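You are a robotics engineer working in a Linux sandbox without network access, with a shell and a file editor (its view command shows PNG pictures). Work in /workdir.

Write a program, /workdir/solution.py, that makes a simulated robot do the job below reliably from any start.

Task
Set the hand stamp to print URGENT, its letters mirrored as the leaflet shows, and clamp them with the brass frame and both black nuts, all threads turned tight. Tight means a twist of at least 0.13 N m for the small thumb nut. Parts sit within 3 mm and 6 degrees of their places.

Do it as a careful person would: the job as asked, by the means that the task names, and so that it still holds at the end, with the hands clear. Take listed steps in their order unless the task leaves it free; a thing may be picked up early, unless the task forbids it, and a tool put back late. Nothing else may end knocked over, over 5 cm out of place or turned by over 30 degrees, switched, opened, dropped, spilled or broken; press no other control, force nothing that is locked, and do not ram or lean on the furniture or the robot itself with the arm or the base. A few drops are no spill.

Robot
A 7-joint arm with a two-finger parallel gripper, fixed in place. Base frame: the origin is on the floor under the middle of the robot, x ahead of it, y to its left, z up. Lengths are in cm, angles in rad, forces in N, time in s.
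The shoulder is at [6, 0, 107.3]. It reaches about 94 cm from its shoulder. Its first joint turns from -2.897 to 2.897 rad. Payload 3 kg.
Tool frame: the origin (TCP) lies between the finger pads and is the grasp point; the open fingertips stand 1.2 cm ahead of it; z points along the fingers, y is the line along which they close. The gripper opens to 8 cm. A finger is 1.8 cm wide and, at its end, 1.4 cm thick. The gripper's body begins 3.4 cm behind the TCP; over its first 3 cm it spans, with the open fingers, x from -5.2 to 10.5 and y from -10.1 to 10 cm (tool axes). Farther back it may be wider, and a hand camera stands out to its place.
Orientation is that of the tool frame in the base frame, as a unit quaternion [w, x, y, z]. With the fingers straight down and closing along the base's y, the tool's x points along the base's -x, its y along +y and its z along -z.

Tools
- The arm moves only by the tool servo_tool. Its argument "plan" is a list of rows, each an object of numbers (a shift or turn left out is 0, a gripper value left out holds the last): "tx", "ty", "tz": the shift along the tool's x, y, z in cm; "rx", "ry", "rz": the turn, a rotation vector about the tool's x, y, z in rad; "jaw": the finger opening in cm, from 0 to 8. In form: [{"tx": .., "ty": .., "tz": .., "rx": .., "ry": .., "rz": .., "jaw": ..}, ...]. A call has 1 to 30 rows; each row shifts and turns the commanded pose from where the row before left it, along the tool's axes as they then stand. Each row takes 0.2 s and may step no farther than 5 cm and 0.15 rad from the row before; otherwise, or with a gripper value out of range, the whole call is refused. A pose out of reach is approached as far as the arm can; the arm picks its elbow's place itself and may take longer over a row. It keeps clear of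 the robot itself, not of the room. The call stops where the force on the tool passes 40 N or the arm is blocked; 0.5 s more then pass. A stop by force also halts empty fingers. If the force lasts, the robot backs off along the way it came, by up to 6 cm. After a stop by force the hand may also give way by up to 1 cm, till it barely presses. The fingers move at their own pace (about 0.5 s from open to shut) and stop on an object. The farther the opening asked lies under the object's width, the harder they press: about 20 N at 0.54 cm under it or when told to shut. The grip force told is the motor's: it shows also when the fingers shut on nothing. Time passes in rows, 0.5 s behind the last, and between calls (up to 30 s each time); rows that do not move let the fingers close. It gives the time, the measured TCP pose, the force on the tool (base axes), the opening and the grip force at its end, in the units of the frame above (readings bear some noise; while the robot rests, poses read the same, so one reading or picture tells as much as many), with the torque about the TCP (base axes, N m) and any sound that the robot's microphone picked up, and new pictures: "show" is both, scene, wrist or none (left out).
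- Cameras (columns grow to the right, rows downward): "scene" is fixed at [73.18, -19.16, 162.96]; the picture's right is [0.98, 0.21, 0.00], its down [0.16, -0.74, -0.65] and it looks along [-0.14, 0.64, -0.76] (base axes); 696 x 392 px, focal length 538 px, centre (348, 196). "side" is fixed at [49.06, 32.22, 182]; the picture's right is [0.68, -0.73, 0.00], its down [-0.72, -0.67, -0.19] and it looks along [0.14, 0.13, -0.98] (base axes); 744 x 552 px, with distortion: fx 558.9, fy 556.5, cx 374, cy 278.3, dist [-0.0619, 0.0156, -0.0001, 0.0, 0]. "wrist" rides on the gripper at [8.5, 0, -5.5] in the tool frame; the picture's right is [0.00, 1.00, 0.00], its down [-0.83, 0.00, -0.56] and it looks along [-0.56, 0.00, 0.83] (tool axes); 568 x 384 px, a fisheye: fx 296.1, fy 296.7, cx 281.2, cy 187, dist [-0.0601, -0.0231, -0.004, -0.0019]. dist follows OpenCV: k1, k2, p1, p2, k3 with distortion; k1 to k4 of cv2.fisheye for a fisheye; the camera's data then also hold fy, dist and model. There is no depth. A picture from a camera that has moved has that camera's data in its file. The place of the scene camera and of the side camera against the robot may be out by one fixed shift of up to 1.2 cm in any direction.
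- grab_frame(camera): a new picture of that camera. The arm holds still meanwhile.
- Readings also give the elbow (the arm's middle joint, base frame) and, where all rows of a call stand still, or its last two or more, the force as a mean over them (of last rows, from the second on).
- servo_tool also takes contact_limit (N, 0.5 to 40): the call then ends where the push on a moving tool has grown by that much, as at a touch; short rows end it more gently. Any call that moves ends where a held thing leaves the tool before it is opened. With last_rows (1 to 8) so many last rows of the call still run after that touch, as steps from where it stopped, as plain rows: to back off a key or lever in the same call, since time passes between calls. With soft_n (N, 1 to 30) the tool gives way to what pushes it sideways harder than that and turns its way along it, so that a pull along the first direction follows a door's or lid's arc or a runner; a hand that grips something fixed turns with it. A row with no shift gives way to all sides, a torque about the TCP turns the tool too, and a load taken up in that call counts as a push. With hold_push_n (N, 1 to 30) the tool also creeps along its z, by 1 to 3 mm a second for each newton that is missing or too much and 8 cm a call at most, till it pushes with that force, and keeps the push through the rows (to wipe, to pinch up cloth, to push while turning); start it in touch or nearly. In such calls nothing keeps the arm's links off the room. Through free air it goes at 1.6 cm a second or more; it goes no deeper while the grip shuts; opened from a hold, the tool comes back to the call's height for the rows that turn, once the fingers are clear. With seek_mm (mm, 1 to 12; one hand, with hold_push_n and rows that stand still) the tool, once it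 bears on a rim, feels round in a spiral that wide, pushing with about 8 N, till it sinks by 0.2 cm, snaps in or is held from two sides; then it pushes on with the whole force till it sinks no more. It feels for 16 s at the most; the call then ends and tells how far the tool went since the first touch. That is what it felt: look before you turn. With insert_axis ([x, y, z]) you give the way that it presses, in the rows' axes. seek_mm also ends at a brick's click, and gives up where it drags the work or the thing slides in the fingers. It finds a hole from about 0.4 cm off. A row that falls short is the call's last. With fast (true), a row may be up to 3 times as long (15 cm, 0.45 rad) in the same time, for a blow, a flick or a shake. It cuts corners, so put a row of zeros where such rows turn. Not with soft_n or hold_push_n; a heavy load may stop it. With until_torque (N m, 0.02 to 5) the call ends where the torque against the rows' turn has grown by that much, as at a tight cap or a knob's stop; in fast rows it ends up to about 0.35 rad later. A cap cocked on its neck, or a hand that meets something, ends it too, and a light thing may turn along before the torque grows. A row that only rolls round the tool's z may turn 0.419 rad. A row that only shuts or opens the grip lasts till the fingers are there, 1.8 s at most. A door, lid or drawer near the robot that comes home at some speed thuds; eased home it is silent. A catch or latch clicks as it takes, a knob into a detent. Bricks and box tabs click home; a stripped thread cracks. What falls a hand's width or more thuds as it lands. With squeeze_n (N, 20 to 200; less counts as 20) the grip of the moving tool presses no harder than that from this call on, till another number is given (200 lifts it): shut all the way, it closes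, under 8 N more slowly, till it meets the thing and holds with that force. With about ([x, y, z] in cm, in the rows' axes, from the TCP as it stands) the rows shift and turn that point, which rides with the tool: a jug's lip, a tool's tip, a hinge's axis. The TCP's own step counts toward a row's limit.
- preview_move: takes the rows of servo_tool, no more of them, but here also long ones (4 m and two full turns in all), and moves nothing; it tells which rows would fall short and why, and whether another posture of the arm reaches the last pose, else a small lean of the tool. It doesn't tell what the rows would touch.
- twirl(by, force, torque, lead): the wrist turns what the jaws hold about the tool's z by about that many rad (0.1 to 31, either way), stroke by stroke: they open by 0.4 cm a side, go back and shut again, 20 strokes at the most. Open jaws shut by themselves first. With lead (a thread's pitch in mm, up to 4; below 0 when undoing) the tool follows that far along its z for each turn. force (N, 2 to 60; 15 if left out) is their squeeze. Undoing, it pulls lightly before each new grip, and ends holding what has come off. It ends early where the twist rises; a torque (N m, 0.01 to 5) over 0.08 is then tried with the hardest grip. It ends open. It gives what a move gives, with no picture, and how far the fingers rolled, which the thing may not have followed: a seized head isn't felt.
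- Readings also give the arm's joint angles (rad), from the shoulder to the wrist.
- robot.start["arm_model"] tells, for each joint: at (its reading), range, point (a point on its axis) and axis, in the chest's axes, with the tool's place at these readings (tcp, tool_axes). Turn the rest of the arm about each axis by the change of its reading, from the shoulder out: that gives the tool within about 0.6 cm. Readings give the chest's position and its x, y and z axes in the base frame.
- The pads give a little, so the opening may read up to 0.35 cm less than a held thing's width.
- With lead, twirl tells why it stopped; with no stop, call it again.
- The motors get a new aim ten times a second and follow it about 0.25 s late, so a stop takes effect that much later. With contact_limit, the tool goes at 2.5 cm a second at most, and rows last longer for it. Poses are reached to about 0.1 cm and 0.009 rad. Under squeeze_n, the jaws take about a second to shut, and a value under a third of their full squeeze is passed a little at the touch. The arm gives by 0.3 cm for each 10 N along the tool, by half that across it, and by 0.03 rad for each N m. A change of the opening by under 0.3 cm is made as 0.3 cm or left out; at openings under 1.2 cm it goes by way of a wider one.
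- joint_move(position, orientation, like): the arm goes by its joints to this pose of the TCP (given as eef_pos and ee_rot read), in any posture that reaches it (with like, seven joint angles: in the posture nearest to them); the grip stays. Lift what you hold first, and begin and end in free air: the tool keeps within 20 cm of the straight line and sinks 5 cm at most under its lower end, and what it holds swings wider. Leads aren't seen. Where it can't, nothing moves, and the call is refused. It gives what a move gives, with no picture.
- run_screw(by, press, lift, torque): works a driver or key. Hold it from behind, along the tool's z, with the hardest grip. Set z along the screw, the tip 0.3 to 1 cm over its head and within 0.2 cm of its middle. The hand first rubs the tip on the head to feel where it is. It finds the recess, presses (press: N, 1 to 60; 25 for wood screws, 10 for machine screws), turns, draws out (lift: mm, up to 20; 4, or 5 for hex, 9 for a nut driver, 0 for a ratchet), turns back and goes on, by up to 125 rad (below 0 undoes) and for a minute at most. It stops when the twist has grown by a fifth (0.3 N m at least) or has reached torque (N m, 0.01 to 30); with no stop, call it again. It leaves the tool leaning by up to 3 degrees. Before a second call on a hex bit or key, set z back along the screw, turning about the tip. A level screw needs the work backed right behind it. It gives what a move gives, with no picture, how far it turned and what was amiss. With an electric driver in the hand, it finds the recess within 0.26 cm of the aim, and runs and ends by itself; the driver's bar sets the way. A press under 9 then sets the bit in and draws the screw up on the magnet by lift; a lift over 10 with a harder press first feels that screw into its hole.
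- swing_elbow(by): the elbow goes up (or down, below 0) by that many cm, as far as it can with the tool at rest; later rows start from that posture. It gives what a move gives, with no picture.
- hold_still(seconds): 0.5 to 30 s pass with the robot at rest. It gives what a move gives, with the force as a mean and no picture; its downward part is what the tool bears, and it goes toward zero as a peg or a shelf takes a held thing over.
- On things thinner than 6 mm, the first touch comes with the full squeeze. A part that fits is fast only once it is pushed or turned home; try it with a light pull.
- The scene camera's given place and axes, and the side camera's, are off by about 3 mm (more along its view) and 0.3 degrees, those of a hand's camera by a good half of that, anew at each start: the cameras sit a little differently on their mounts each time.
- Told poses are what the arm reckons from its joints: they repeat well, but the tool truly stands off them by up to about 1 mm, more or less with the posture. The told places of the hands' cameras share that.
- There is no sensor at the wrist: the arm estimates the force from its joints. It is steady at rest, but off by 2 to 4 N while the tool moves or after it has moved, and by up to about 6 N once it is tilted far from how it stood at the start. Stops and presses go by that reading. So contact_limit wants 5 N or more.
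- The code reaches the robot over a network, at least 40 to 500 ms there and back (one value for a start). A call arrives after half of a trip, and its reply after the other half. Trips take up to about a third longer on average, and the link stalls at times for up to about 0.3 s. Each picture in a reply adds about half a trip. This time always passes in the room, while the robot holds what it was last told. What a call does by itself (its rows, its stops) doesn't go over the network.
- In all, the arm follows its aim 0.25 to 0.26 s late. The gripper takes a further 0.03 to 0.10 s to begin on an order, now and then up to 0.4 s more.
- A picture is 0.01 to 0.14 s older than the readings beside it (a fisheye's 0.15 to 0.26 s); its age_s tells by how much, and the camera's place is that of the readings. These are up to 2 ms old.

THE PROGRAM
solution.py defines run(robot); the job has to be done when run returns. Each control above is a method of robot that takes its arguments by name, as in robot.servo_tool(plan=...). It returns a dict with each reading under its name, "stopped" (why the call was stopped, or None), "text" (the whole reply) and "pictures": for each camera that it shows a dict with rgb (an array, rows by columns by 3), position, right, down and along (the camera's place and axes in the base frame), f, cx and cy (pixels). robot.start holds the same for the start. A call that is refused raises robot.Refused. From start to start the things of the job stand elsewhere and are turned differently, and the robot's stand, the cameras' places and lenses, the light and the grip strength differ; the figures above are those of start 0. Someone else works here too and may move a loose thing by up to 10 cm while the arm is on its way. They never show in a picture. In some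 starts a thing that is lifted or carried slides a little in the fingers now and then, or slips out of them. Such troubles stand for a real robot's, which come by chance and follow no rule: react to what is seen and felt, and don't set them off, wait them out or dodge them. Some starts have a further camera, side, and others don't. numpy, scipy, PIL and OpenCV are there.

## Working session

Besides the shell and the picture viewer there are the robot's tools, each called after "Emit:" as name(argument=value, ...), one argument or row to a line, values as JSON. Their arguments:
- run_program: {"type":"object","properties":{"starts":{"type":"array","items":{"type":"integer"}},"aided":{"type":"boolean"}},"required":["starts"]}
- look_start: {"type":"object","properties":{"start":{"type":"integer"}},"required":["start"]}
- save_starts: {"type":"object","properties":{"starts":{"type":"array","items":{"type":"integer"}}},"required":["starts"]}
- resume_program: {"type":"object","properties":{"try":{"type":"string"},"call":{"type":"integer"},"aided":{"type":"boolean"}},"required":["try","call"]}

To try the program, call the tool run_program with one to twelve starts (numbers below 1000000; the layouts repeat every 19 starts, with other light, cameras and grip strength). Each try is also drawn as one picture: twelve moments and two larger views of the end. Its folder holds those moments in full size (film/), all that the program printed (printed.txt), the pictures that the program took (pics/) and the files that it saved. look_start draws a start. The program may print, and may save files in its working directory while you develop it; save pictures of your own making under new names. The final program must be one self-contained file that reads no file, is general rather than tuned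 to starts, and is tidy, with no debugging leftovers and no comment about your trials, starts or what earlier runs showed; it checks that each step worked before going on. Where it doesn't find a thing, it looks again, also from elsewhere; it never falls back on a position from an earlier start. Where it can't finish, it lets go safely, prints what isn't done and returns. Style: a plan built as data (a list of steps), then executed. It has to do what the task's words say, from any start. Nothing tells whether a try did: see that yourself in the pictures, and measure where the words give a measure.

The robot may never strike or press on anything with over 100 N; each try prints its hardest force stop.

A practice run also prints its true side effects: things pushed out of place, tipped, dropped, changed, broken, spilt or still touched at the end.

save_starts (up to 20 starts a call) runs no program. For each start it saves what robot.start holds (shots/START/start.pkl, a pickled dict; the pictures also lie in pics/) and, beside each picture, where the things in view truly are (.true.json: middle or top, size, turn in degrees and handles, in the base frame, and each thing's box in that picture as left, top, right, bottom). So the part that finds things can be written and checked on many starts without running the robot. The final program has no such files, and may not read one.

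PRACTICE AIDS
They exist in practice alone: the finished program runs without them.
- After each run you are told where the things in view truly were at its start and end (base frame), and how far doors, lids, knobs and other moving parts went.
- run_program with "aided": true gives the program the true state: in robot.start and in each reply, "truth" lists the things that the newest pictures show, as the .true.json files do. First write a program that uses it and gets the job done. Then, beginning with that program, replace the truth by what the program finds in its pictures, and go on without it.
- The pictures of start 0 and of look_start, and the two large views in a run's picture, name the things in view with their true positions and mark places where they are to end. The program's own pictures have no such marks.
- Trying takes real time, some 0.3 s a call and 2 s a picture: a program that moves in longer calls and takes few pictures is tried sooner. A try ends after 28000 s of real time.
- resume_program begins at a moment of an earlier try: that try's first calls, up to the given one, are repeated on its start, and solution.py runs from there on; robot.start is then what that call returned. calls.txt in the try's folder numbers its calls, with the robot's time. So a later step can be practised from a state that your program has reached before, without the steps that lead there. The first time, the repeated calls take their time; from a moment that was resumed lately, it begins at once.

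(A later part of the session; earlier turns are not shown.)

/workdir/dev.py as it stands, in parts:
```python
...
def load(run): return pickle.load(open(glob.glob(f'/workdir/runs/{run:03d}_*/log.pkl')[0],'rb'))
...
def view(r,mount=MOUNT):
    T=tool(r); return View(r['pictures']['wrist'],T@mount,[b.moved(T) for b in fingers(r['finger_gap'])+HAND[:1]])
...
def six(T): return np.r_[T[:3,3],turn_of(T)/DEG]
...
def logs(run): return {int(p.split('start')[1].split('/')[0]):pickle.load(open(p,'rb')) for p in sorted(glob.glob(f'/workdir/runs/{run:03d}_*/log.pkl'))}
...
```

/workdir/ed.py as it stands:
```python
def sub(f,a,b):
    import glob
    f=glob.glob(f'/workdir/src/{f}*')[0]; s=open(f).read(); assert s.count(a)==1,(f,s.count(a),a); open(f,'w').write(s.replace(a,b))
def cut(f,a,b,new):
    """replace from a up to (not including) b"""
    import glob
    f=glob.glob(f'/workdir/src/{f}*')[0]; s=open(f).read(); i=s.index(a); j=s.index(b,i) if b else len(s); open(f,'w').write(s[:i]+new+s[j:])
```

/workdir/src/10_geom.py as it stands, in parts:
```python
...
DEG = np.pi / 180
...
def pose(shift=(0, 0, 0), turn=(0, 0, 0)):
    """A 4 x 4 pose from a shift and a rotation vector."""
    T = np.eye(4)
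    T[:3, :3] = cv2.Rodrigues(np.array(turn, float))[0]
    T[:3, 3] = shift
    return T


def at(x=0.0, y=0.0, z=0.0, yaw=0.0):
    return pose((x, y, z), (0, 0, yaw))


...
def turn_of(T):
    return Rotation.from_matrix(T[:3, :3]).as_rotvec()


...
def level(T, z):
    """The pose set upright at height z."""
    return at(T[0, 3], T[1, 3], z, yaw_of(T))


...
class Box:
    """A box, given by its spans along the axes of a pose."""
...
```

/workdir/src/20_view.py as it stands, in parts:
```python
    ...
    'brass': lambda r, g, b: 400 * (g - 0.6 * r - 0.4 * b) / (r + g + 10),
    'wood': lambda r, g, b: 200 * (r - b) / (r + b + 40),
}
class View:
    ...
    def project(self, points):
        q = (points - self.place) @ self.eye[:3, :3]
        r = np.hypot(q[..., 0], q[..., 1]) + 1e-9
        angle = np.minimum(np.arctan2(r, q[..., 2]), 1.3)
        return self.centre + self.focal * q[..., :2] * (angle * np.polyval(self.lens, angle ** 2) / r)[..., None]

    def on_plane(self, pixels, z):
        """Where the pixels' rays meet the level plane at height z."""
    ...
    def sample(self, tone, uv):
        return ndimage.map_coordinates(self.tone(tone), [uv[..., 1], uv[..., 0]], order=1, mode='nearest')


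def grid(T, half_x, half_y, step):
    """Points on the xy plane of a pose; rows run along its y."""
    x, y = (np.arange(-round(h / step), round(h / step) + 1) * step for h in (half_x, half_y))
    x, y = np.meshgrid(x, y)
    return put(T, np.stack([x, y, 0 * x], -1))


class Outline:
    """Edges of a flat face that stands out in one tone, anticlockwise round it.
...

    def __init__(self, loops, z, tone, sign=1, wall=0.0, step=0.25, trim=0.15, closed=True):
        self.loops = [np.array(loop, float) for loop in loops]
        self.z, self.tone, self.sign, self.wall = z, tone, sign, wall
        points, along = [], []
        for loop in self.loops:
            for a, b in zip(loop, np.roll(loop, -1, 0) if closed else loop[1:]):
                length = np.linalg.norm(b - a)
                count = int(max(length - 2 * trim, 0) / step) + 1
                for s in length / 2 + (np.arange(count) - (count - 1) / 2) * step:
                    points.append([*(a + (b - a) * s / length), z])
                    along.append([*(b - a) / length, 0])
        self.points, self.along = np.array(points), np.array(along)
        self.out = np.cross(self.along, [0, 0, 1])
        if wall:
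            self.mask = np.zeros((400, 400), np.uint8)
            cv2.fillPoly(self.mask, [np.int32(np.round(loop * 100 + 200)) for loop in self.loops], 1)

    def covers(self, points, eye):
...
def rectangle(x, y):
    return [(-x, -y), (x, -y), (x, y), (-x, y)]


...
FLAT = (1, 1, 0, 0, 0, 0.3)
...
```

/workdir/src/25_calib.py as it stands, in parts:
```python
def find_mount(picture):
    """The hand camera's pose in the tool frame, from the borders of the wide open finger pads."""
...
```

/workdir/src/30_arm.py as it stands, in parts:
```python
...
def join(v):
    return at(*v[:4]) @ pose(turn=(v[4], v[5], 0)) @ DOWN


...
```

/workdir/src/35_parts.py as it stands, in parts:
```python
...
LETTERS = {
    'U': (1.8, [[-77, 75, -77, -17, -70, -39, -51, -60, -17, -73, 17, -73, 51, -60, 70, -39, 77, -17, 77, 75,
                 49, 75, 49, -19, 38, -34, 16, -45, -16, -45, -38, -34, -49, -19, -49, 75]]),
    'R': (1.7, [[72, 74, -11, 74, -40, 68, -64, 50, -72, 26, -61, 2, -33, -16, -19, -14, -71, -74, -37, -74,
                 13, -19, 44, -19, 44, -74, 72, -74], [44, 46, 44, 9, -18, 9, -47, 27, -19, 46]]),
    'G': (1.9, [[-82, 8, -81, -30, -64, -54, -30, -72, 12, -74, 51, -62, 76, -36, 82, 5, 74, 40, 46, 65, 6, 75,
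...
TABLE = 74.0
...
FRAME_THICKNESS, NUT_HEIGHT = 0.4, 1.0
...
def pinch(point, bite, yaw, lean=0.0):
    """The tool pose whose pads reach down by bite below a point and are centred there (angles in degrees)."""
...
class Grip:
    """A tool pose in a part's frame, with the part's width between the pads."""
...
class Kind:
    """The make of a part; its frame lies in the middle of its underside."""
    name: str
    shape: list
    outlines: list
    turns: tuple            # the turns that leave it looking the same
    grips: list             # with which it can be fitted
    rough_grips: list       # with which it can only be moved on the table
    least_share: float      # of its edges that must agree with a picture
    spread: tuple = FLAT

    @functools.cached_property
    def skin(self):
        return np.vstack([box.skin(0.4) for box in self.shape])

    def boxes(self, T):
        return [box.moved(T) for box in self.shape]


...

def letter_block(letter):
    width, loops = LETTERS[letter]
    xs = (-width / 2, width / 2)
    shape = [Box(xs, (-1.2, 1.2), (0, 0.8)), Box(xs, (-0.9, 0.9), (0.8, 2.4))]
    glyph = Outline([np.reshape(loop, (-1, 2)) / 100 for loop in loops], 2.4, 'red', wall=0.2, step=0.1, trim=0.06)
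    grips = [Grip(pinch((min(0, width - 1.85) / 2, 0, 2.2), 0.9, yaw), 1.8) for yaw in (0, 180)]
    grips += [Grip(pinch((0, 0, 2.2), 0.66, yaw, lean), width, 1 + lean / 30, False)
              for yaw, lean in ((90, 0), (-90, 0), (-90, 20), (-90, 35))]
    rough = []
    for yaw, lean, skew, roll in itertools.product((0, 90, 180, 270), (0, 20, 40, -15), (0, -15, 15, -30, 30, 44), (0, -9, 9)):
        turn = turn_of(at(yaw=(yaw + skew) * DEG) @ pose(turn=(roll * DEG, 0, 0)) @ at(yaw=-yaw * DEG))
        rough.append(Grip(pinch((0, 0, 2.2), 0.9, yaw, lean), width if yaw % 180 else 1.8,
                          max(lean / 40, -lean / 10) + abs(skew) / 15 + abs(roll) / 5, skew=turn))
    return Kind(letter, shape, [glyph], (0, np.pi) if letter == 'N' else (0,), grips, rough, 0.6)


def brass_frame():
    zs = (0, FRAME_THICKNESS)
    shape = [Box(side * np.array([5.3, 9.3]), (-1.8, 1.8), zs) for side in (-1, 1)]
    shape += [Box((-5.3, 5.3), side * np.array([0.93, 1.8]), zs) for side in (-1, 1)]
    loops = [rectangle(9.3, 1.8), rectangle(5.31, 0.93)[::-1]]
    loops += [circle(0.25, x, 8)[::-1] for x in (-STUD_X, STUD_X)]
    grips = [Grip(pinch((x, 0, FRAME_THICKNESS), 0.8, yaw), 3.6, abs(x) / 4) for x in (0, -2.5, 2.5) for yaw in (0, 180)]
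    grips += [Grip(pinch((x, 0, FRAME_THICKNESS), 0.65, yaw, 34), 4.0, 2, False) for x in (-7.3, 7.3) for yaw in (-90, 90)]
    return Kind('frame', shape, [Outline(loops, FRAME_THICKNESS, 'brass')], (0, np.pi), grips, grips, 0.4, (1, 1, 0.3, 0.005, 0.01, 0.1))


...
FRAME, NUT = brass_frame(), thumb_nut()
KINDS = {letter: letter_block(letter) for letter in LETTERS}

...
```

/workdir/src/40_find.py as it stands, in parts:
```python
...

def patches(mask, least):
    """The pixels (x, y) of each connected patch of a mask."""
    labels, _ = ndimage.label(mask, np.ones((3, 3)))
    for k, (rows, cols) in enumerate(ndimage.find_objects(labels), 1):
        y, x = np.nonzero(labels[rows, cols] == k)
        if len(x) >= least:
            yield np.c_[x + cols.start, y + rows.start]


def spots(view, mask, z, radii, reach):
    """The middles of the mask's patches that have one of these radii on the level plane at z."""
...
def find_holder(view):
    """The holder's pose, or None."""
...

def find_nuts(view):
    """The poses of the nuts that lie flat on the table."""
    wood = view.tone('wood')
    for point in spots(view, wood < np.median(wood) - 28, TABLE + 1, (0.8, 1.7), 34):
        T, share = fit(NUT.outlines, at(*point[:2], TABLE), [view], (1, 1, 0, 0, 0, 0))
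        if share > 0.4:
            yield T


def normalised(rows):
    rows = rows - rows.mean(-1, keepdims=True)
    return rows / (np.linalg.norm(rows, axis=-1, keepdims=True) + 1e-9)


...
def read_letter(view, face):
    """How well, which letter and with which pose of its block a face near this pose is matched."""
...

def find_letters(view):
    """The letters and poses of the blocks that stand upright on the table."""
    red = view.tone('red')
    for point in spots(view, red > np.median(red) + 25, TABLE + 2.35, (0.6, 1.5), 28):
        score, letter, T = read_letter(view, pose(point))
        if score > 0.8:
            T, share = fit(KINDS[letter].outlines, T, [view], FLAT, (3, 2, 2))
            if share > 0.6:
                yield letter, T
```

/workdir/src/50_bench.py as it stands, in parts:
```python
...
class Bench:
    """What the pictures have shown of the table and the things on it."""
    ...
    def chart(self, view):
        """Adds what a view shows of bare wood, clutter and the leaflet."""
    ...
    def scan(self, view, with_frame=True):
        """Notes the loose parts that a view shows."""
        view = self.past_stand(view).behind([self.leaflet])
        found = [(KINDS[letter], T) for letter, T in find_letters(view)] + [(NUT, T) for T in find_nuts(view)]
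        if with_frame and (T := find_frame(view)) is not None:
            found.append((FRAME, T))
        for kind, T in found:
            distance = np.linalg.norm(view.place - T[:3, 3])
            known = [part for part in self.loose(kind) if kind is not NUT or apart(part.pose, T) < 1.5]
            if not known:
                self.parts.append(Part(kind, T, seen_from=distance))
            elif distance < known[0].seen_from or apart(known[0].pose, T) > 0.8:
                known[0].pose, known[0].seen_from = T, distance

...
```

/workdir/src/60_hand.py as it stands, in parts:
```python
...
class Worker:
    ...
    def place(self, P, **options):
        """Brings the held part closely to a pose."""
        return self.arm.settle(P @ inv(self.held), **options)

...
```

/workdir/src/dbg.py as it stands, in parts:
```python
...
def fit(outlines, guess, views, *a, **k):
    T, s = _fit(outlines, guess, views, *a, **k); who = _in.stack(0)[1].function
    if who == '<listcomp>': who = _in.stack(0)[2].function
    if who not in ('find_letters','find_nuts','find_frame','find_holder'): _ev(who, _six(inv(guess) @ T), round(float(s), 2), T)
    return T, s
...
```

View /workdir/v/a.png

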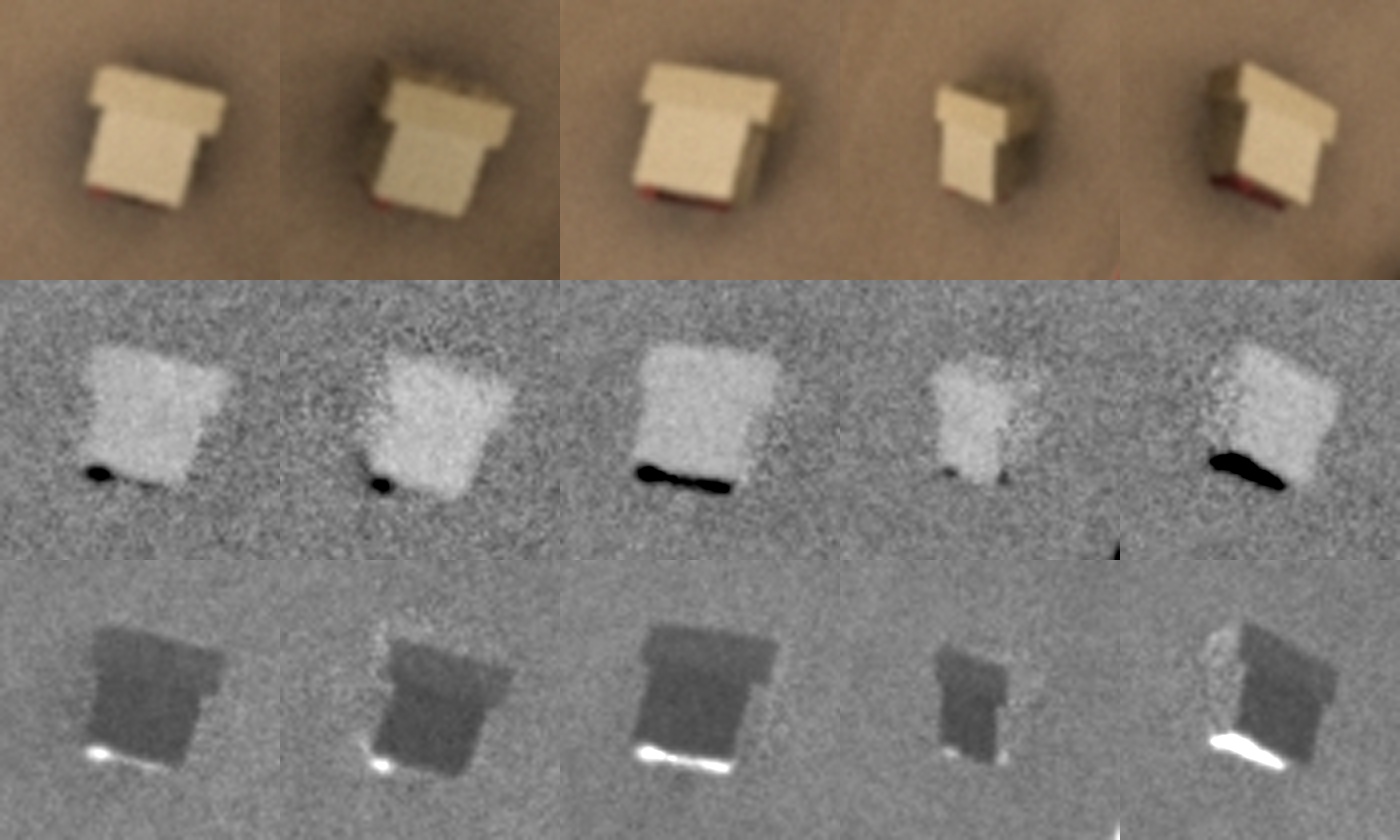

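```bash
cd /workdir && python3 - <<'E'
import pickle
L=pickle.load(open('runs/021_start48/log.pkl','rb'))
print({(th['name'],tuple(th['size'])) for t,r in L for th in r.get('truth',[]) if 'rest' in th['name']})
E
python3 - <<'E'
from ed import *
sub('20',"""    'wood': lambda""","""    'pale': lambda r, g, b: 200 * (3 * g - 2.2 * r - 0.8 * b) / (r + g + 10),
    'wood': lambda""")
cut('35','def letter_block','def brass_frame','''def rough_grips(top, bite, widths):
    """Grips from all sides on a small part; the skew ones turn it into line as they close."""
    grips = []
    for yaw, lean, skew, roll in itertools.product((0, 90, 180, 270), (0, 20, 40, -15), (0, -15, 15, -30, 30, 44), (0, -9, 9)):
        turn = turn_of(at(yaw=(yaw + skew) * DEG) @ pose(turn=(roll * DEG, 0, 0)) @ at(yaw=-yaw * DEG))
        cost = max(lean / 40, -lean / 10) + abs(skew) / 15 + abs(roll) / 5
        grips.append(Grip(pinch((0, 0, top), bite, yaw, lean), widths[yaw % 180 == 0], cost, skew=turn))
    return grips


def fallen(name, outline, length, width, height, flip, turns=(0,)):
    """A part that has fallen over; its x points to the side that is to come up."""
    shape = [Box((-length / 2, length / 2), (-width / 2, width / 2), (0, height))]
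    return Kind(name, shape, [outline], turns, [flip], rough_grips(height, height - 0.7, (length, width)), 0.35)


def letter_block(letter):
    width, loops = LETTERS[letter]
    xs = (-width / 2, width / 2)
    shape = [Box(xs, (-1.2, 1.2), (0, 0.8)), Box(xs, (-0.9, 0.9), (0.8, 2.4))]
    glyph = Outline([np.reshape(loop, (-1, 2)) / 100 for loop in loops], 2.4, 'red', wall=0.2, step=0.1, trim=0.06)
    grips = [Grip(pinch((min(0, width - 1.85) / 2, 0, 2.2), 0.9, yaw), 1.8) for yaw in (0, 180)]
    grips += [Grip(pinch((0, 0, 2.2), 0.66, yaw, lean), width, 1 + lean / 30, False)
              for yaw, lean in ((90, 0), (-90, 0), (-90, 20), (-90, 35))]
    turns = (0, np.pi) if letter == 'N' else (0,)
    return Kind(letter, shape, [glyph], turns, grips, rough_grips(2.2, 0.9, (width, 1.8)), 0.6)


@functools.cache
def fallen_kinds(kind):
    """The ways in which a part can lie after a fall."""
    if kind is NUT:
        outline = Outline([rectangle(0.5, 1.07)], 1.5, 'wood', -1, step=0.12)
        return [fallen('nut on its rim', outline, 1.0, 2.14, 2.14, Grip(pinch((0.3, 0, 2.14), 1.6, 0, 45), 2.14), (0, np.pi))]
    if kind is FRAME:
        return []
    width = LETTERS[kind.name][0]
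    profile = [(-1.1, -1.2), (-0.3, -1.2), (-0.3, -0.9), (1.1, -0.9), (1.1, 0.9), (-0.3, 0.9), (-0.3, 1.2), (-1.1, 1.2)]
    kinds = [fallen(f'{kind.name} on its side', Outline([profile], width, 'pale', step=0.12), 2.2, 2.4, width,
                    Grip(pinch((0.75, 0, width), 1.0, 0, 45), 1.8))]
    for way, length, height, turns in (('back', 2.15, 2.1, (0,)), ('face', 2.4, 2.4, (0, np.pi))):
        outline = Outline([rectangle(length / 2, width / 2)], height, 'pale', step=0.12)
        kinds.append(fallen(f'{kind.name} on its {way}', outline, length, width, height,
                            Grip(pinch((0.45, 0, height), 1.35, 0, 45), width), turns))
    return kinds


''')
sub('35','''KINDS = {letter''','''FRAME_REST = Kind('rest', [Box((-7.5, 7.5), (-2.7, 2.7), (-1.4, 0))], [], (0,), [], [], 0)
KINDS = {letter''')
cut('40','def find_nuts','def normalised','''def find_nuts(view, floor=TABLE):
    """The poses of the nuts that lie flat at a height."""
    wood = view.tone('wood')
    dark = wood < np.median(wood) - 28 if floor == TABLE else view.tone('grey') < 0.55 * np.median(view.tone('grey'))
    for point in spots(view, dark, floor + NUT_HEIGHT, (0.8, 1.7), 34):
        T, share = fit(NUT.outlines, at(*point[:2], floor), [view], NUT.spread)
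        if share > NUT.least_share:
            yield T


''')
cut('40','def find_letters',None,'''def find_letters(view, floor=TABLE, spread=FLAT):
    """The letters and poses of the blocks that stand upright at a height."""
    red = view.tone('red')
    for point in spots(view, red > np.median(red) + 25, floor + 2.35, (0.6, 1.5), 28):
        score, letter, T = read_letter(view, pose(point))
        if score > (0.8 if spread is FLAT else 0.7):
            T, share = fit(KINDS[letter].outlines, T, [view], spread, (4, 3, 2, 2))
            if share > KINDS[letter].least_share:
                yield letter, T


def suspects(view, kind):
    """Spots of a part's colour and size on the table."""
    tone = -view.tone('wood') / 3 if kind is NUT else view.tone('pale')
    tone = ndimage.gaussian_filter(tone, 1.2) - cv2.resize(ndimage.median_filter(tone[::8, ::8], 15), tone.shape[::-1])
    return list(spots(view, tone > 8, TABLE + 1.8, (0.8, 2.1), 34))


def find_fallen(view, kind, point):
    """How and with which pose a part has fallen over at a point that is seen from above, or None."""
    fits = [(*fit(way.outlines, at(*point[:2], TABLE, yaw), [view], FLAT, (8, 4, 2, 2), floor=2), way)
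            for way in fallen_kinds(kind) for yaw in np.arange(0, 360, 20) * DEG]
    T, share, way = max(fits, key=lambda f: f[1], default=(None, 0, None))
    if share < 0.5:
        return None
    if way.name.endswith('back'):
        ends = [grid(T @ at(x, 0, 1.8), 0.25, 0.7, 0.05) for x in (-1.25, 1.25)]
        T = T @ at(yaw=np.pi * np.argmax([view.sample('red', view.project(end)).max() for end in ends[::-1]]))
    return way, T
''')
E
cat > t.py <<'E'
from dev import *
import time
for run,st,tag,name,c,p in ((21,70,'letter T','letter t block','T',(51,40)),(6,18,'','letter t block','T',(61.2,30.6))):
    L=logs(run)[st]; m=find_mount(L[0][1]['pictures']['wrist']); n=0
    for i,(t,r) in enumerate(L):
        if (i>146 if st==70 else i>135) and 'wrist' in r['pictures'] and n<12:
            v=view(r,m); n+=1; S=suspects(v,KINDS[c]); out=[]
            for q in S:
                t0=time.time(); f=find_fallen(v,KINDS[c],q)
                if f or np.linalg.norm(q[:2]-p)<1.5: out.append((q[:2].round(1).tolist(),f and (f[0].name,six(f[1])[[0,1,5]].round(1).tolist()),round(time.time()-t0,1)))
            print(i,len(S),(v.place[:2]-p).round(),out)
E
python3 t.py
```

```text
{('card rest', (10.0, 7.0, 1.4)), ('frame rest', (14.0, 5.0, 1.4))}
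149 5 [ 1.000 -0.000] [([57.2, 36.1], ('T on its back', [56.7, 36.1, -41.2]), 0.3), ([57.2, 22.0], ('T on its side', [57.2, 21.9, -87.1]), 0.2), ([51.2, 39.9], ('T on its side', [51.2, 39.9, 165.7]), 0.2), ([48.4, 61.5], ('T on its face', [48.4, 61.3, 96.9]), 0.2), ([43.0, 55.4], ('T on its back', [42.9, 55.7, 128.4]), 0.2)]
151 5 [ 7.000  6.000] [([64.5, 47.3], ('T on its side', [64.4, 47.4, 45.2]), 0.2), ([56.9, 36.2], ('T on its side', [57.4, 36.5, 38.0]), 0.2), ([57.3, 22.3], ('T on its side', [57.3, 22.1, -120.5]), 0.2), ([51.3, 40.0], ('T on its side', [51.1, 39.9, 165.3]), 0.2)]
153 2 [-3.000 -5.000] [([51.2, 39.8], ('T on its side', [51.1, 40.0, 165.0]), 0.2), ([43.0, 55.0], ('T on its back', [42.8, 54.9, 90.8]), 0.2)]
155 4 [ 16.000 -25.000] [([57.9, 20.9], ('T on its back', [58.1, 20.9, -25.8]), 0.2), ([57.3, 34.4], ('T on its back', [57.5, 34.4, 93.7]), 0.2), ([51.8, 8.2], ('T on its face', [52.0, 8.3, 55.6]), 0.2)]
157 3 [ 28.000 -15.000] [([80.7, 31.1], ('T on its back', [80.7, 30.9, -135.5]), 0.2), ([72.4, 12.1], ('T on its side', [72.5, 11.8, -152.1]), 0.2), ([58.5, 21.5], ('T on its back', [58.9, 21.5, 5.1]), 0.2)]
159 2 [ 12.000 -10.000] [([71.7, 12.3], ('T on its face', [71.4, 12.9, 99.4]), 0.2), ([57.7, 21.6], ('T on its back', [57.7, 21.7, 25.0]), 0.2)]
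161 3 [  4.000 -18.000] [([56.6, 34.7], ('T on its back', [56.6, 34.9, 65.9]), 0.2), ([51.3, 39.6], ('T on its side', [51.2, 39.9, 163.8]), 0.2)]
163 2 [-14.000   4.000] [([48.5, 62.5], ('T on its side', [49.0, 62.1, -33.4]), 0.2), ([41.6, 55.3], ('T on its face', [41.6, 55.2, 55.1]), 0.2)]
165 3 [-3.000 12.000] [([53.8, 72.2], ('T on its face', [53.8, 71.5, 122.8]), 0.2), ([51.2, 40.0], ('T on its side', [51.1, 40.0, 165.3]), 0.2)]
167 3 [ 10.000  16.000] [([64.6, 48.2], ('T on its side', [64.7, 48.1, -135.9]), 0.2), ([51.3, 40.1], ('T on its side', [51.1, 40.0, 163.4]), 0.2), ([50.9, 71.2], ('T on its face', [51.1, 71.0, 21.1]), 0.2)]
169 2 [ 26.000   4.000] [([67.8, 38.6], ('T on its face', [68.2, 38.4, 42.4]), 0.2), ([65.8, 39.3], ('T on its back', [66.2, 39.7, 133.5]), 0.2)]
171 3 [ 38.000 -12.000] [([81.8, 31.1], ('T on its back', [81.7, 31.3, 41.5]), 0.2)]
137 2 [-12.000   7.000] [([60.8, 31.1], ('T on its back', [60.9, 31.3, -141.2]), 0.2)]
143 3 [-12.000   6.000] [([61.3, 30.6], None, 0.2), ([71.9, 39.9], ('T on its side', [71.6, 40.6, -46.8]), 0.2), ([72.6, 44.3], ('T on its face', [72.2, 44.1, 13.9]), 0.2)]
146 1 [-12.000   6.000] [([61.1, 31.2], ('T on its face', [60.7, 31.4, 42.1]), 0.2)]
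150 2 [-7.000  4.000] [([61.0, 30.5], ('T on its face', [60.9, 30.7, 134.7]), 0.2)]
```

```bash
cd /workdir && python3 - <<'E'
from ed import *
sub('20','''        if wall:
            self.mask = np.zeros((400, 400), np.uint8)
            cv2.fillPoly(self.mask, [np.int32(np.round(loop * 100 + 200)) for loop in self.loops], 1)
''','''        self.mask = np.zeros((400, 400), np.uint8)
        cv2.fillPoly(self.mask, [np.int32(np.round(loop * 100 + 200)) for loop in self.loops], 1)
''')
sub('20',"step=0.25, trim=0.15, closed=True","step=0.25, trim=0.15")
sub('20',"np.roll(loop, -1, 0) if closed else loop[1:]","np.roll(loop, -1, 0)")
cut('40','@functools.cache','def find_letters','''@functools.cache
def stencils(kind, half):
    """A part's upper face at each turn, as small pictures."""
    outline = kind.outlines[0]
    mask = outline.sign * np.float32(outline.mask)
    if kind.shows_glyph:
        end = round(100 * outline.points[:, 0].max()) + 200
        mask[135:265, end:end + 18] = -1
    mask = cv2.GaussianBlur(mask, (0, 0), 10)
    pictures = []
    for yaw in STENCIL_YAWS:
        x, y, _ = np.int32(np.moveaxis(grid(at(yaw=-yaw), half, half, 0.1), 2, 0) * 100 + 200).clip(0, 399)
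        pictures.append(mask[y, x].ravel())
    return normalised(np.array(pictures))


def recognise(view, kinds, point, floor, half):
    """How well, by which kind and in which pose the face that is seen at a point is matched."""
    matches = []
    for kind in kinds:
        outline = kind.outlines[0]
        face = pose(view.on_plane(view.project(point), floor + outline.z - outline.wall / 4))
        image = view.sample(outline.tone, view.project(grid(face, half + 0.5, half + 0.5, 0.1)))
        windows = np.lib.stride_tricks.sliding_window_view(image, (len(image) - 10,) * 2)
        scores = normalised(windows.reshape(11, 11, -1)) @ stencils(kind, half).T
        row, col, k = np.unravel_index(np.argmax(scores), scores.shape)
        matches.append((scores.max(), kind, level(face, floor) @ at((col - 5) * 0.1, (row - 5) * 0.1, 0, STENCIL_YAWS[k])))
    return max(matches, key=lambda match: match[0])


''')
sub('40','def patches','''STENCIL_YAWS = np.arange(0, 360, 6) * DEG


def patches''')
cut('40','def find_letters',None,'''def find_letters(view, floor=TABLE, spread=FLAT):
    """The kinds and poses of the blocks that stand upright at a height."""
    red = view.tone('red')
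    for point in spots(view, red > np.median(red) + 25, floor + 2.35, (0.6, 1.5), 28):
        score, kind, T = recognise(view, KINDS.values(), point, floor, 1.2)
        if score > (0.8 if spread is FLAT else 0.7):
            T, share = fit(kind.outlines, T, [view], spread, (4, 3, 2, 2))
            if share > kind.least_share:
                yield kind, T


def suspects(view, kind):
    """Spots of a part's colour and size on the table."""
    def relative(tone):
        tone = view.tone(tone)
        return ndimage.gaussian_filter(tone, 1.2) - cv2.resize(ndimage.median_filter(tone[::8, ::8], 15), tone.shape[::-1])

    mask = relative('wood') < -24 if kind is NUT else (relative('pale') > 8) & (relative('grey') > -5)
    return list(spots(view, mask, TABLE + 1.8, (0.8, 2.1), 34))
''')
sub('35','''    spread: tuple = FLAT
''','''    spread: tuple = FLAT
    shows_glyph: bool = False   # as a red strip at its +x end
''')
sub('35','''def fallen(name, outline, length, width, height, flip, turns=(0,)):''','''def fallen(name, outline, length, width, height, flip, has_front):''')
sub('35','''    return Kind(name, shape, [outline], turns, [flip], rough_grips(height, height - 0.7, (length, width)), 0.35)''','''    return Kind(name, shape, [outline], (0,) if has_front else (0, np.pi), [flip],
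                rough_grips(height, height - 0.7, (length, width)), 0.35, shows_glyph=has_front)''')
sub('35',"0, 45), 2.14), (0, np.pi))]","0, 45), 2.14), False)]")
sub('35',"0, 45), 1.8))]","0, 45), 1.8), True)]")
sub('35',"for way, length, height, turns in (('back', 2.15, 2.1, (0,)), ('face', 2.4, 2.4, (0, np.pi))):","for way, length, height in (('back', 2.15, 2.1), ('face', 2.4, 2.4)):")
sub('35',"0, 45), width), turns))","0, 45), width), way == 'back'))")
sub('35',"(-7.5, 7.5), (-2.7, 2.7)","(-7.2, 7.2), (-2.7, 2.7)")
sub('50',"[(KINDS[letter], T) for letter, T in find_letters(view)]","list(find_letters(view))")
E
cat > t.py <<'E'
from dev import *
import time
for run,st,tag,name,c,p in ((21,70,'letter T','letter t block','T',(51,40)),(6,18,'','letter t block','T',(61.2,30.6))):
    L=logs(run)[st]; m=find_mount(L[0][1]['pictures']['wrist']); n=0
    for i,(t,r) in enumerate(L):
        if (i>146 if st==70 else i>135) and 'wrist' in r['pictures'] and n<12:
            v=view(r,m); n+=1; S=suspects(v,KINDS[c]); out=[]
            for q in S:
                s,k,T=recognise(v,fallen_kinds(KINDS[c]),q,TABLE,1.6)
                out.append(f"{'*' if np.linalg.norm(q[:2]-p)<1.5 else ''}{s:.2f} {k.name[9:]} {six(T)[[0,1,5]].round(1).tolist()}")
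            print(i,(v.place[:2]-p).round(),*out,sep=' | ')
for s,L in list(logs(18).items()):
    m=find_mount(L[0][1]['pictures']['wrist']); vs=[view(r,m) for t,r in L[1:] if 'wrist' in r['pictures']]
    b=Bench(find_holder(vs[0]))
    for v in vs: b.chart(v); b.scan(v)
    print(s,''.join(p.kind.name[0] for p in b.parts),end=' ')
E
python3 t.py
```

```text
149 | [ 1.000 -0.000] | 0.29 side [56.7, 36.5, 0.0] | *0.88 side [51.2, 40.0, 162.0] | 0.34 face [34.1, 30.4, -120.0]
151 | [ 7.000  6.000] | 0.91 side [64.6, 47.3, -42.0] | 0.33 side [56.5, 36.5, -90.0] | *0.87 side [51.2, 40.0, 162.0] | 0.53 face [49.5, 62.5, 54.0]
153 | [-3.000 -5.000] | *0.78 side [51.1, 40.0, 162.0]
155 | [ 16.000 -25.000] | 0.53 side [57.5, 34.2, -102.0] | 0.39 face [57.1, 13.5, 132.0] | 0.54 side [51.3, 8.0, -150.0]
157 | [ 28.000 -15.000] | 0.40 face [87.0, 16.5, -132.0] | 0.91 side [80.6, 31.3, 132.0]
159 | [ 12.000 -10.000]
161 | [  4.000 -18.000] | 0.40 side [56.7, 34.8, 60.0] | *0.91 side [51.2, 39.9, 162.0] | 0.48 face [44.0, 24.4, 48.0] | 0.48 side [39.3, 18.7, 180.0]
163 | [-14.000   4.000] | 0.40 face [41.8, 54.3, -120.0] | 0.56 face [37.8, 56.8, 54.0]
165 | [-3.000 12.000] | *0.61 side [51.1, 40.1, 162.0] | 0.47 side [43.5, 56.8, 90.0] | 0.45 face [42.3, 60.2, -162.0] | 0.49 face [38.6, 58.1, 24.0]
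167 | [ 10.000  16.000] | 0.90 side [64.8, 48.0, -42.0] | *0.85 side [51.1, 40.1, 162.0]
169 | [ 26.000   4.000] | 0.41 face [75.3, 36.5, -24.0] | 0.41 face [73.4, 38.5, 156.0] | 0.36 side [72.8, 37.1, -138.0] | 0.44 side [65.6, 38.7, 84.0]
171 | [ 38.000 -12.000] | 0.37 face [87.8, 16.4, -132.0] | 0.40 side [85.7, 13.7, 138.0] | 0.78 back [81.7, 31.2, -138.0] | 0.41 face [72.3, 20.8, -42.0]
137 | [-12.000   7.000] | *0.44 side [61.2, 30.7, 132.0]
143 | [-12.000   6.000] | *0.43 side [61.2, 30.6, 132.0] | 0.64 face [71.3, 39.5, 138.0]
146 | [-12.000   6.000] | *0.43 side [61.2, 30.7, 132.0]
150 | [-7.000  4.000] | *0.48 side [61.1, 30.6, 132.0] | 0.45 side [62.6, 49.3, -144.0]
19 TGCUnfRFNnE 20 CfUnFTnNREG 21 CEGnnUNfTRF 26 fCNnTFGERn 29 CGnfTFRNEUn 32 CGUfETNFnnR 36 CEnfTGFURNn 
```

```bash
cd /workdir && ls && wc -l src/*.py && cat b.sh && cat src/10_geom.py src/20_view.py
```

```text
b.sh
base.py
cam.py
cut10.py
cut11.py
dev.py
ed.py
edge.py
ev.py
ex1.py
ex2.py
ex3.py
ex4.py
glyphs.pkl
hs.py
inhand.py
lay.py
lst.py
m1.py
m2.py
m3.py
m4.py
m5.py
m6.py
m7.py
m8.py
mkres.py
mont.py
pics
replay.py
runs
shots
show.py
solution.py
src
src_old
start0
t.py
tail.py
v
x1.py
x10.py
x11.py
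x2.py
x3.py
x4.py
x5.py
x6.py
x7.py
x8.py
x9.py
xl.py
  119 src/10_geom.py
  192 src/20_view.py
   22 src/25_calib.py
  122 src/30_arm.py
  175 src/35_parts.py
  131 src/40_find.py
  141 src/50_bench.py
  232 src/60_hand.py
  201 src/70_job.py
   35 src/90_run.py
   50 src/dbg.py
 1420 total
cat src/[0-9]*.py src/dbg.py "$@" tail.py > solution.py; python3 -c "import solution"
import copy
import functools
import itertools
from dataclasses import dataclass

import cv2
import numpy as np
from scipy import ndimage
from scipy.spatial.transform import Rotation

DEG = np.pi / 180


class Trouble(Exception):
    """A step did not work out."""


# ---------------------------------------------------------------- poses

def pose(shift=(0, 0, 0), turn=(0, 0, 0)):
    """A 4 x 4 pose from a shift and a rotation vector."""
    T = np.eye(4)
    T[:3, :3] = cv2.Rodrigues(np.array(turn, float))[0]
    T[:3, 3] = shift
    return T


def at(x=0.0, y=0.0, z=0.0, yaw=0.0):
    return pose((x, y, z), (0, 0, yaw))


def raised(T, by):
    return at(z=by) @ T


def inv(T):
    return np.linalg.inv(T)


def put(T, points):
    return np.asarray(points, float) @ T[:3, :3].T + T[:3, 3]


def turn_of(T):
    return Rotation.from_matrix(T[:3, :3]).as_rotvec()


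def yaw_of(T):
    return np.arctan2(T[1, 0], T[0, 0])


def tilt_of(T):
    return np.arccos(np.clip(T[2, 2], -1, 1))


def apart(A, B):
    return np.linalg.norm(A[:3, 3] - B[:3, 3])


def level(T, z):
    """The pose set upright at height z."""
    return at(T[0, 3], T[1, 3], z, yaw_of(T))


def wrap(angle):
    return (angle + np.pi) % (2 * np.pi) - np.pi


class Box:
    """A box, given by its spans along the axes of a pose."""

    def __init__(self, xs, ys, zs, T=np.eye(4)):
        spans = np.array([xs, ys, zs], float)
        self.half = np.abs(spans[:, 1] - spans[:, 0]) / 2
        self.T = T @ pose(spans.mean(1))

    def moved(self, T):
        return Box(*np.outer(self.half, (-1, 1)), T @ self.T)

    def local(self, points):
        return (points - self.T[:3, 3]) @ self.T[:3, :3]

    def distance(self, points):
        out = np.abs(self.local(points)) - self.half
        return np.linalg.norm(np.maximum(out, 0), axis=-1) + np.minimum(out.max(-1), 0)

    def skin(self, step):
        """Points all over the box."""
        axes = [np.linspace(-h, h, int(np.ceil(2 * h / step)) + 1) for h in self.half]
        grid = np.stack(np.meshgrid(*axes), -1).reshape(-1, 3)
        return put(self.T, grid[(np.abs(grid) > self.half - 1e-6).any(1)])

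    def hides(self, eye, points):
        """Which points the box hides from the eye."""
        a = self.local(eye)
        d = self.local(points) - a + 1e-9
        t0, t1 = (-self.half - a) / d, (self.half - a) / d
        enter, leave = np.minimum(t0, t1).max(-1), np.maximum(t0, t1).min(-1)
        return (enter < leave) & (leave > 0) & (enter < 0.995)


# ---------------------------------------------------------------- the hand

TIP = 1.2
DOWN = pose(turn=(0, np.pi, 0))
MOUNT = pose((8.5, 0, -5.5), (0, -0.5976, 0)) @ at(yaw=np.pi / 2)
HAND = [Box((-2.6, 2.6), (-10.1, 10.1), (-11, -3.4)), Box((-5.3, -2.6), (-1.7, 1.7), (-9, -3.9))]
STALK = [Box((2.6, 10.6), (-1.8, 1.8), (-11, -3.9)), Box((-6, 6), (-9, 9), (-24, -11))]


def fingers(gap):
    """The two fingers as boxes in the tool frame."""
    boxes = []
    for side in (-1, 1):
        y = side * (gap / 2 + np.array([0, 1.4, 0.7, 2.1, 2.7]))
        boxes += [Box((-0.9, 0.9), y[[0, 1]], (-0.75, TIP)),
                  Box((-1.0, 1.0), y[[2, 3]], (-1.6, -0.75)),
                  Box((-1.05, 1.05), y[[2, 4]], (-3.4, -1.6))]
    return boxes


# ---------------------------------------------------------------- pictures

TONES = {
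    'grey': lambda r, g, b: (r + g + b) / 3,
    'blue': lambda r, g, b: b,
    'red': lambda r, g, b: 200 * (r - g) / (r + g + 10),
    'brass': lambda r, g, b: 400 * (g - 0.6 * r - 0.4 * b) / (r + g + 10),
    'pale': lambda r, g, b: 200 * (3 * g - 2.2 * r - 0.8 * b) / (r + g + 10),
    'wood': lambda r, g, b: 200 * (r - b) / (r + b + 40),
}


class View:
    """A picture of the hand's fisheye camera, with what hides the scene from it."""

    def __init__(self, picture, eye, blockers=()):
        self.rgb = picture['rgb'].astype(np.float32)
        self.focal = np.array([picture['f'], picture['fy']])
        self.centre = np.array([picture['cx'], picture['cy']])
        self.lens = np.r_[picture['dist'][::-1], 1]
        self.eye = eye
        self.place = eye[:3, 3]
        self.blockers = list(blockers)
        self.tones = {}

    def behind(self, boxes):
        """The same picture with more things in the way."""
        view = copy.copy(self)
        view.blockers = self.blockers + list(boxes)
        return view

    def tone(self, name):
        if name not in self.tones:
            self.tones[name] = TONES[name](*np.moveaxis(self.rgb, 2, 0))
        return self.tones[name]

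    def project(self, points):
        q = (points - self.place) @ self.eye[:3, :3]
        r = np.hypot(q[..., 0], q[..., 1]) + 1e-9
        angle = np.minimum(np.arctan2(r, q[..., 2]), 1.3)
        return self.centre + self.focal * q[..., :2] * (angle * np.polyval(self.lens, angle ** 2) / r)[..., None]

    def on_plane(self, pixels, z):
        """Where the pixels' rays meet the level plane at height z."""
        q = (np.asarray(pixels, float) - self.centre) / self.focal
        r = np.linalg.norm(q, axis=-1, keepdims=True) + 1e-9
        angle = r
        for _ in range(8):
            angle = r / np.polyval(self.lens, np.minimum(angle, 1.3) ** 2)
        rays = np.concatenate([q / r * np.sin(angle), np.cos(angle)], -1) @ self.eye[:3, :3].T
        return self.place + rays * (z - self.place[2]) / np.minimum(rays[..., 2:], -0.05)

    def sees(self, points, margin=4):
        uv = self.project(points)
        seen = (uv > margin).all(-1) & (uv < np.array(self.rgb.shape[1::-1]) - margin).all(-1)
        seen &= np.linalg.norm(uv - self.centre, axis=-1) < 280 - margin
        for box in self.blockers:
            seen &= ~box.hides(self.place, points)
        return seen

    def sample(self, tone, uv):
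        return ndimage.map_coordinates(self.tone(tone), [uv[..., 1], uv[..., 0]], order=1, mode='nearest')


def grid(T, half_x, half_y, step):
    """Points on the xy plane of a pose; rows run along its y."""
    x, y = (np.arange(-round(h / step), round(h / step) + 1) * step for h in (half_x, half_y))
    x, y = np.meshgrid(x, y)
    return put(T, np.stack([x, y, 0 * x], -1))


class Outline:
    """Edges of a flat face that stands out in one tone, anticlockwise round it.

    With a wall, the face is the top of a prism that shows in the same tone all over."""

    def __init__(self, loops, z, tone, sign=1, wall=0.0, step=0.25, trim=0.15):
        self.loops = [np.array(loop, float) for loop in loops]
        self.z, self.tone, self.sign, self.wall = z, tone, sign, wall
        points, along = [], []
        for loop in self.loops:
            for a, b in zip(loop, np.roll(loop, -1, 0)):
                length = np.linalg.norm(b - a)
                count = int(max(length - 2 * trim, 0) / step) + 1
                for s in length / 2 + (np.arange(count) - (count - 1) / 2) * step:
                    points.append([*(a + (b - a) * s / length), z])
                    along.append([*(b - a) / length, 0])
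        self.points, self.along = np.array(points), np.array(along)
        self.out = np.cross(self.along, [0, 0, 1])
        self.mask = np.zeros((400, 400), np.uint8)
        cv2.fillPoly(self.mask, [np.int32(np.round(loop * 100 + 200)) for loop in self.loops], 1)

    def covers(self, points, eye):
        """Whether the prism is seen from the eye (own frame) in line with these points."""
        covered = np.zeros(points.shape[:-1], bool)
        for z in np.linspace(self.z - self.wall, self.z, 4):
            q = eye[:2] + (points - eye)[..., :2] * (z - eye[2]) / (points[..., 2:] - eye[2])
            q = np.clip(np.round(q * 100 + 200), 0, 399).astype(int)
            covered |= self.mask[q[..., 1], q[..., 0]] > 0
        return covered

    def visible(self, eye):
        """The points of the silhouette, seen from the eye (own frame), and which of them count."""
        points = self.points.copy()
        if not self.wall:
            return points, np.full(len(points), eye[2] > self.z)
        points[((eye - points) * self.out).sum(1) > 0, 2] -= self.wall
        clear = ~self.covers(points + 0.03 * self.out, eye) & ~self.covers(points + 0.1 * self.out, eye)
        return points, clear & (eye[2] > self.z)


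def rectangle(x, y):
    return [(-x, -y), (x, -y), (x, y), (-x, y)]


def circle(radius, x=0.0, count=16):
    """The polygon whose sides touch the circle."""
    a = np.arange(count) * 2 * np.pi / count
    return np.c_[np.cos(a), np.sin(a)] * radius / np.cos(np.pi / count) + (x, 0)


def find_edges(view, tone, sign, points, along, out, reach):
    """For each model point, the steepest fall of the tone across its edge, within reach pixels."""
    uv = view.project(points)
    tangent = view.project(points + 0.01 * along) - uv
    normal = tangent[:, ::-1] * [1, -1] / (np.linalg.norm(tangent, axis=1, keepdims=True) + 1e-12)
    normal *= np.sign(((view.project(points + 0.01 * out) - uv) * normal).sum(1, keepdims=True))
    s = np.arange(-reach - 2, reach + 2.01, 0.25)
    slope = 4 * ndimage.gaussian_filter1d(view.sample(tone, uv[:, None] + s[:, None] * normal[:, None]), 3, order=1)
    slope = -sign * slope if sign else np.abs(slope)
    k = np.argmax((slope * (1 - 0.4 * (s / reach) ** 2))[:, 8:-8], 1) + 8
    i = np.arange(len(k))
    for _ in range(2):
        k = np.clip(k + np.argmax([slope[i, k - 1], slope[i, k] + 1e-6, slope[i, k + 1]], 0) - 1, 7, len(s) - 8)
    a, b, c = slope[i, k - 1], slope[i, k], slope[i, k + 1]
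    offset = s[k] + 0.25 * np.clip((a - c) / (2 * (a - 2 * b + c) - 1e-9), -1, 1)
    return uv + offset[:, None] * normal, normal, np.where((b >= a) & (b >= c), b, 0)


def solve(residuals, spread, start=None, rounds=4):
    """Robust least squares on pixel residuals, with each unknown held near 0 by its spread."""
    spread = np.asarray(spread, float)
    free = np.flatnonzero(spread)
    x = np.zeros(len(spread)) if start is None else start.copy()
    r = residuals(x)
    J = np.array([(residuals(x + 1e-4 * np.eye(len(x))[k]) - r) / 1e-4 for k in free]).T
    for _ in range(rounds):
        weight = 1 / (1 + (r / max(0.3, 1.5 * np.median(np.abs(r)))) ** 2)
        prior = 1 / spread[free] ** 2
        step = np.linalg.solve((J.T * weight) @ J + np.diag(prior), -(J.T * weight) @ r - prior * x[free])
        x[free] += step
        r = r + J @ step
    return x, r


FLAT = (1, 1, 0, 0, 0, 0.3)
RAISED = (1, 1, 0.5, 0, 0, 0.3)
FREE = (1, 1, 0.5, 0.2, 0.2, 0.3)


def fit(outlines, guess, views, spread=FLAT, reaches=(5, 3, 2, 2), floor=4):
    """Moves a model from its guessed pose onto the edges in the views.

    The spread tells how far each of its own six axes may give. Returns the pose and the share of
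    the visible edge points that agree with it."""
    x, share = np.zeros(7), 0.0
    T = guess
    for reach in reaches:
        found, expected = [], 0
        for view, line in itertools.product(views, outlines):
            points, ok = line.visible(put(inv(T), view.place))
            ok = ok & view.sees(put(T, points))
            if not ok.any():
                continue
            expected += ok.sum()
            uv, normal, strength = find_edges(view, line.tone, line.sign, put(T, points[ok]),
                                              line.along[ok] @ T[:3, :3].T, line.out[ok] @ T[:3, :3].T, reach)
            good = strength > floor
            found.append((view, points[ok][good], uv[good], normal[good]))
        if sum(len(f[1]) for f in found) < 10:
            return T, 0.0

        def residuals(x):
            moved = guess @ pose(x[:3], x[3:6])
            return np.concatenate([((v.project(put(moved, p)) - uv) * n).sum(1) for v, p, uv, n in found]) + x[6]

        x, r = solve(residuals, (*spread, 0.3), x)
        T = guess @ pose(x[:3], x[3:6])
        share = (np.abs(r) < 0.8).sum() / expected
    return T, share
```

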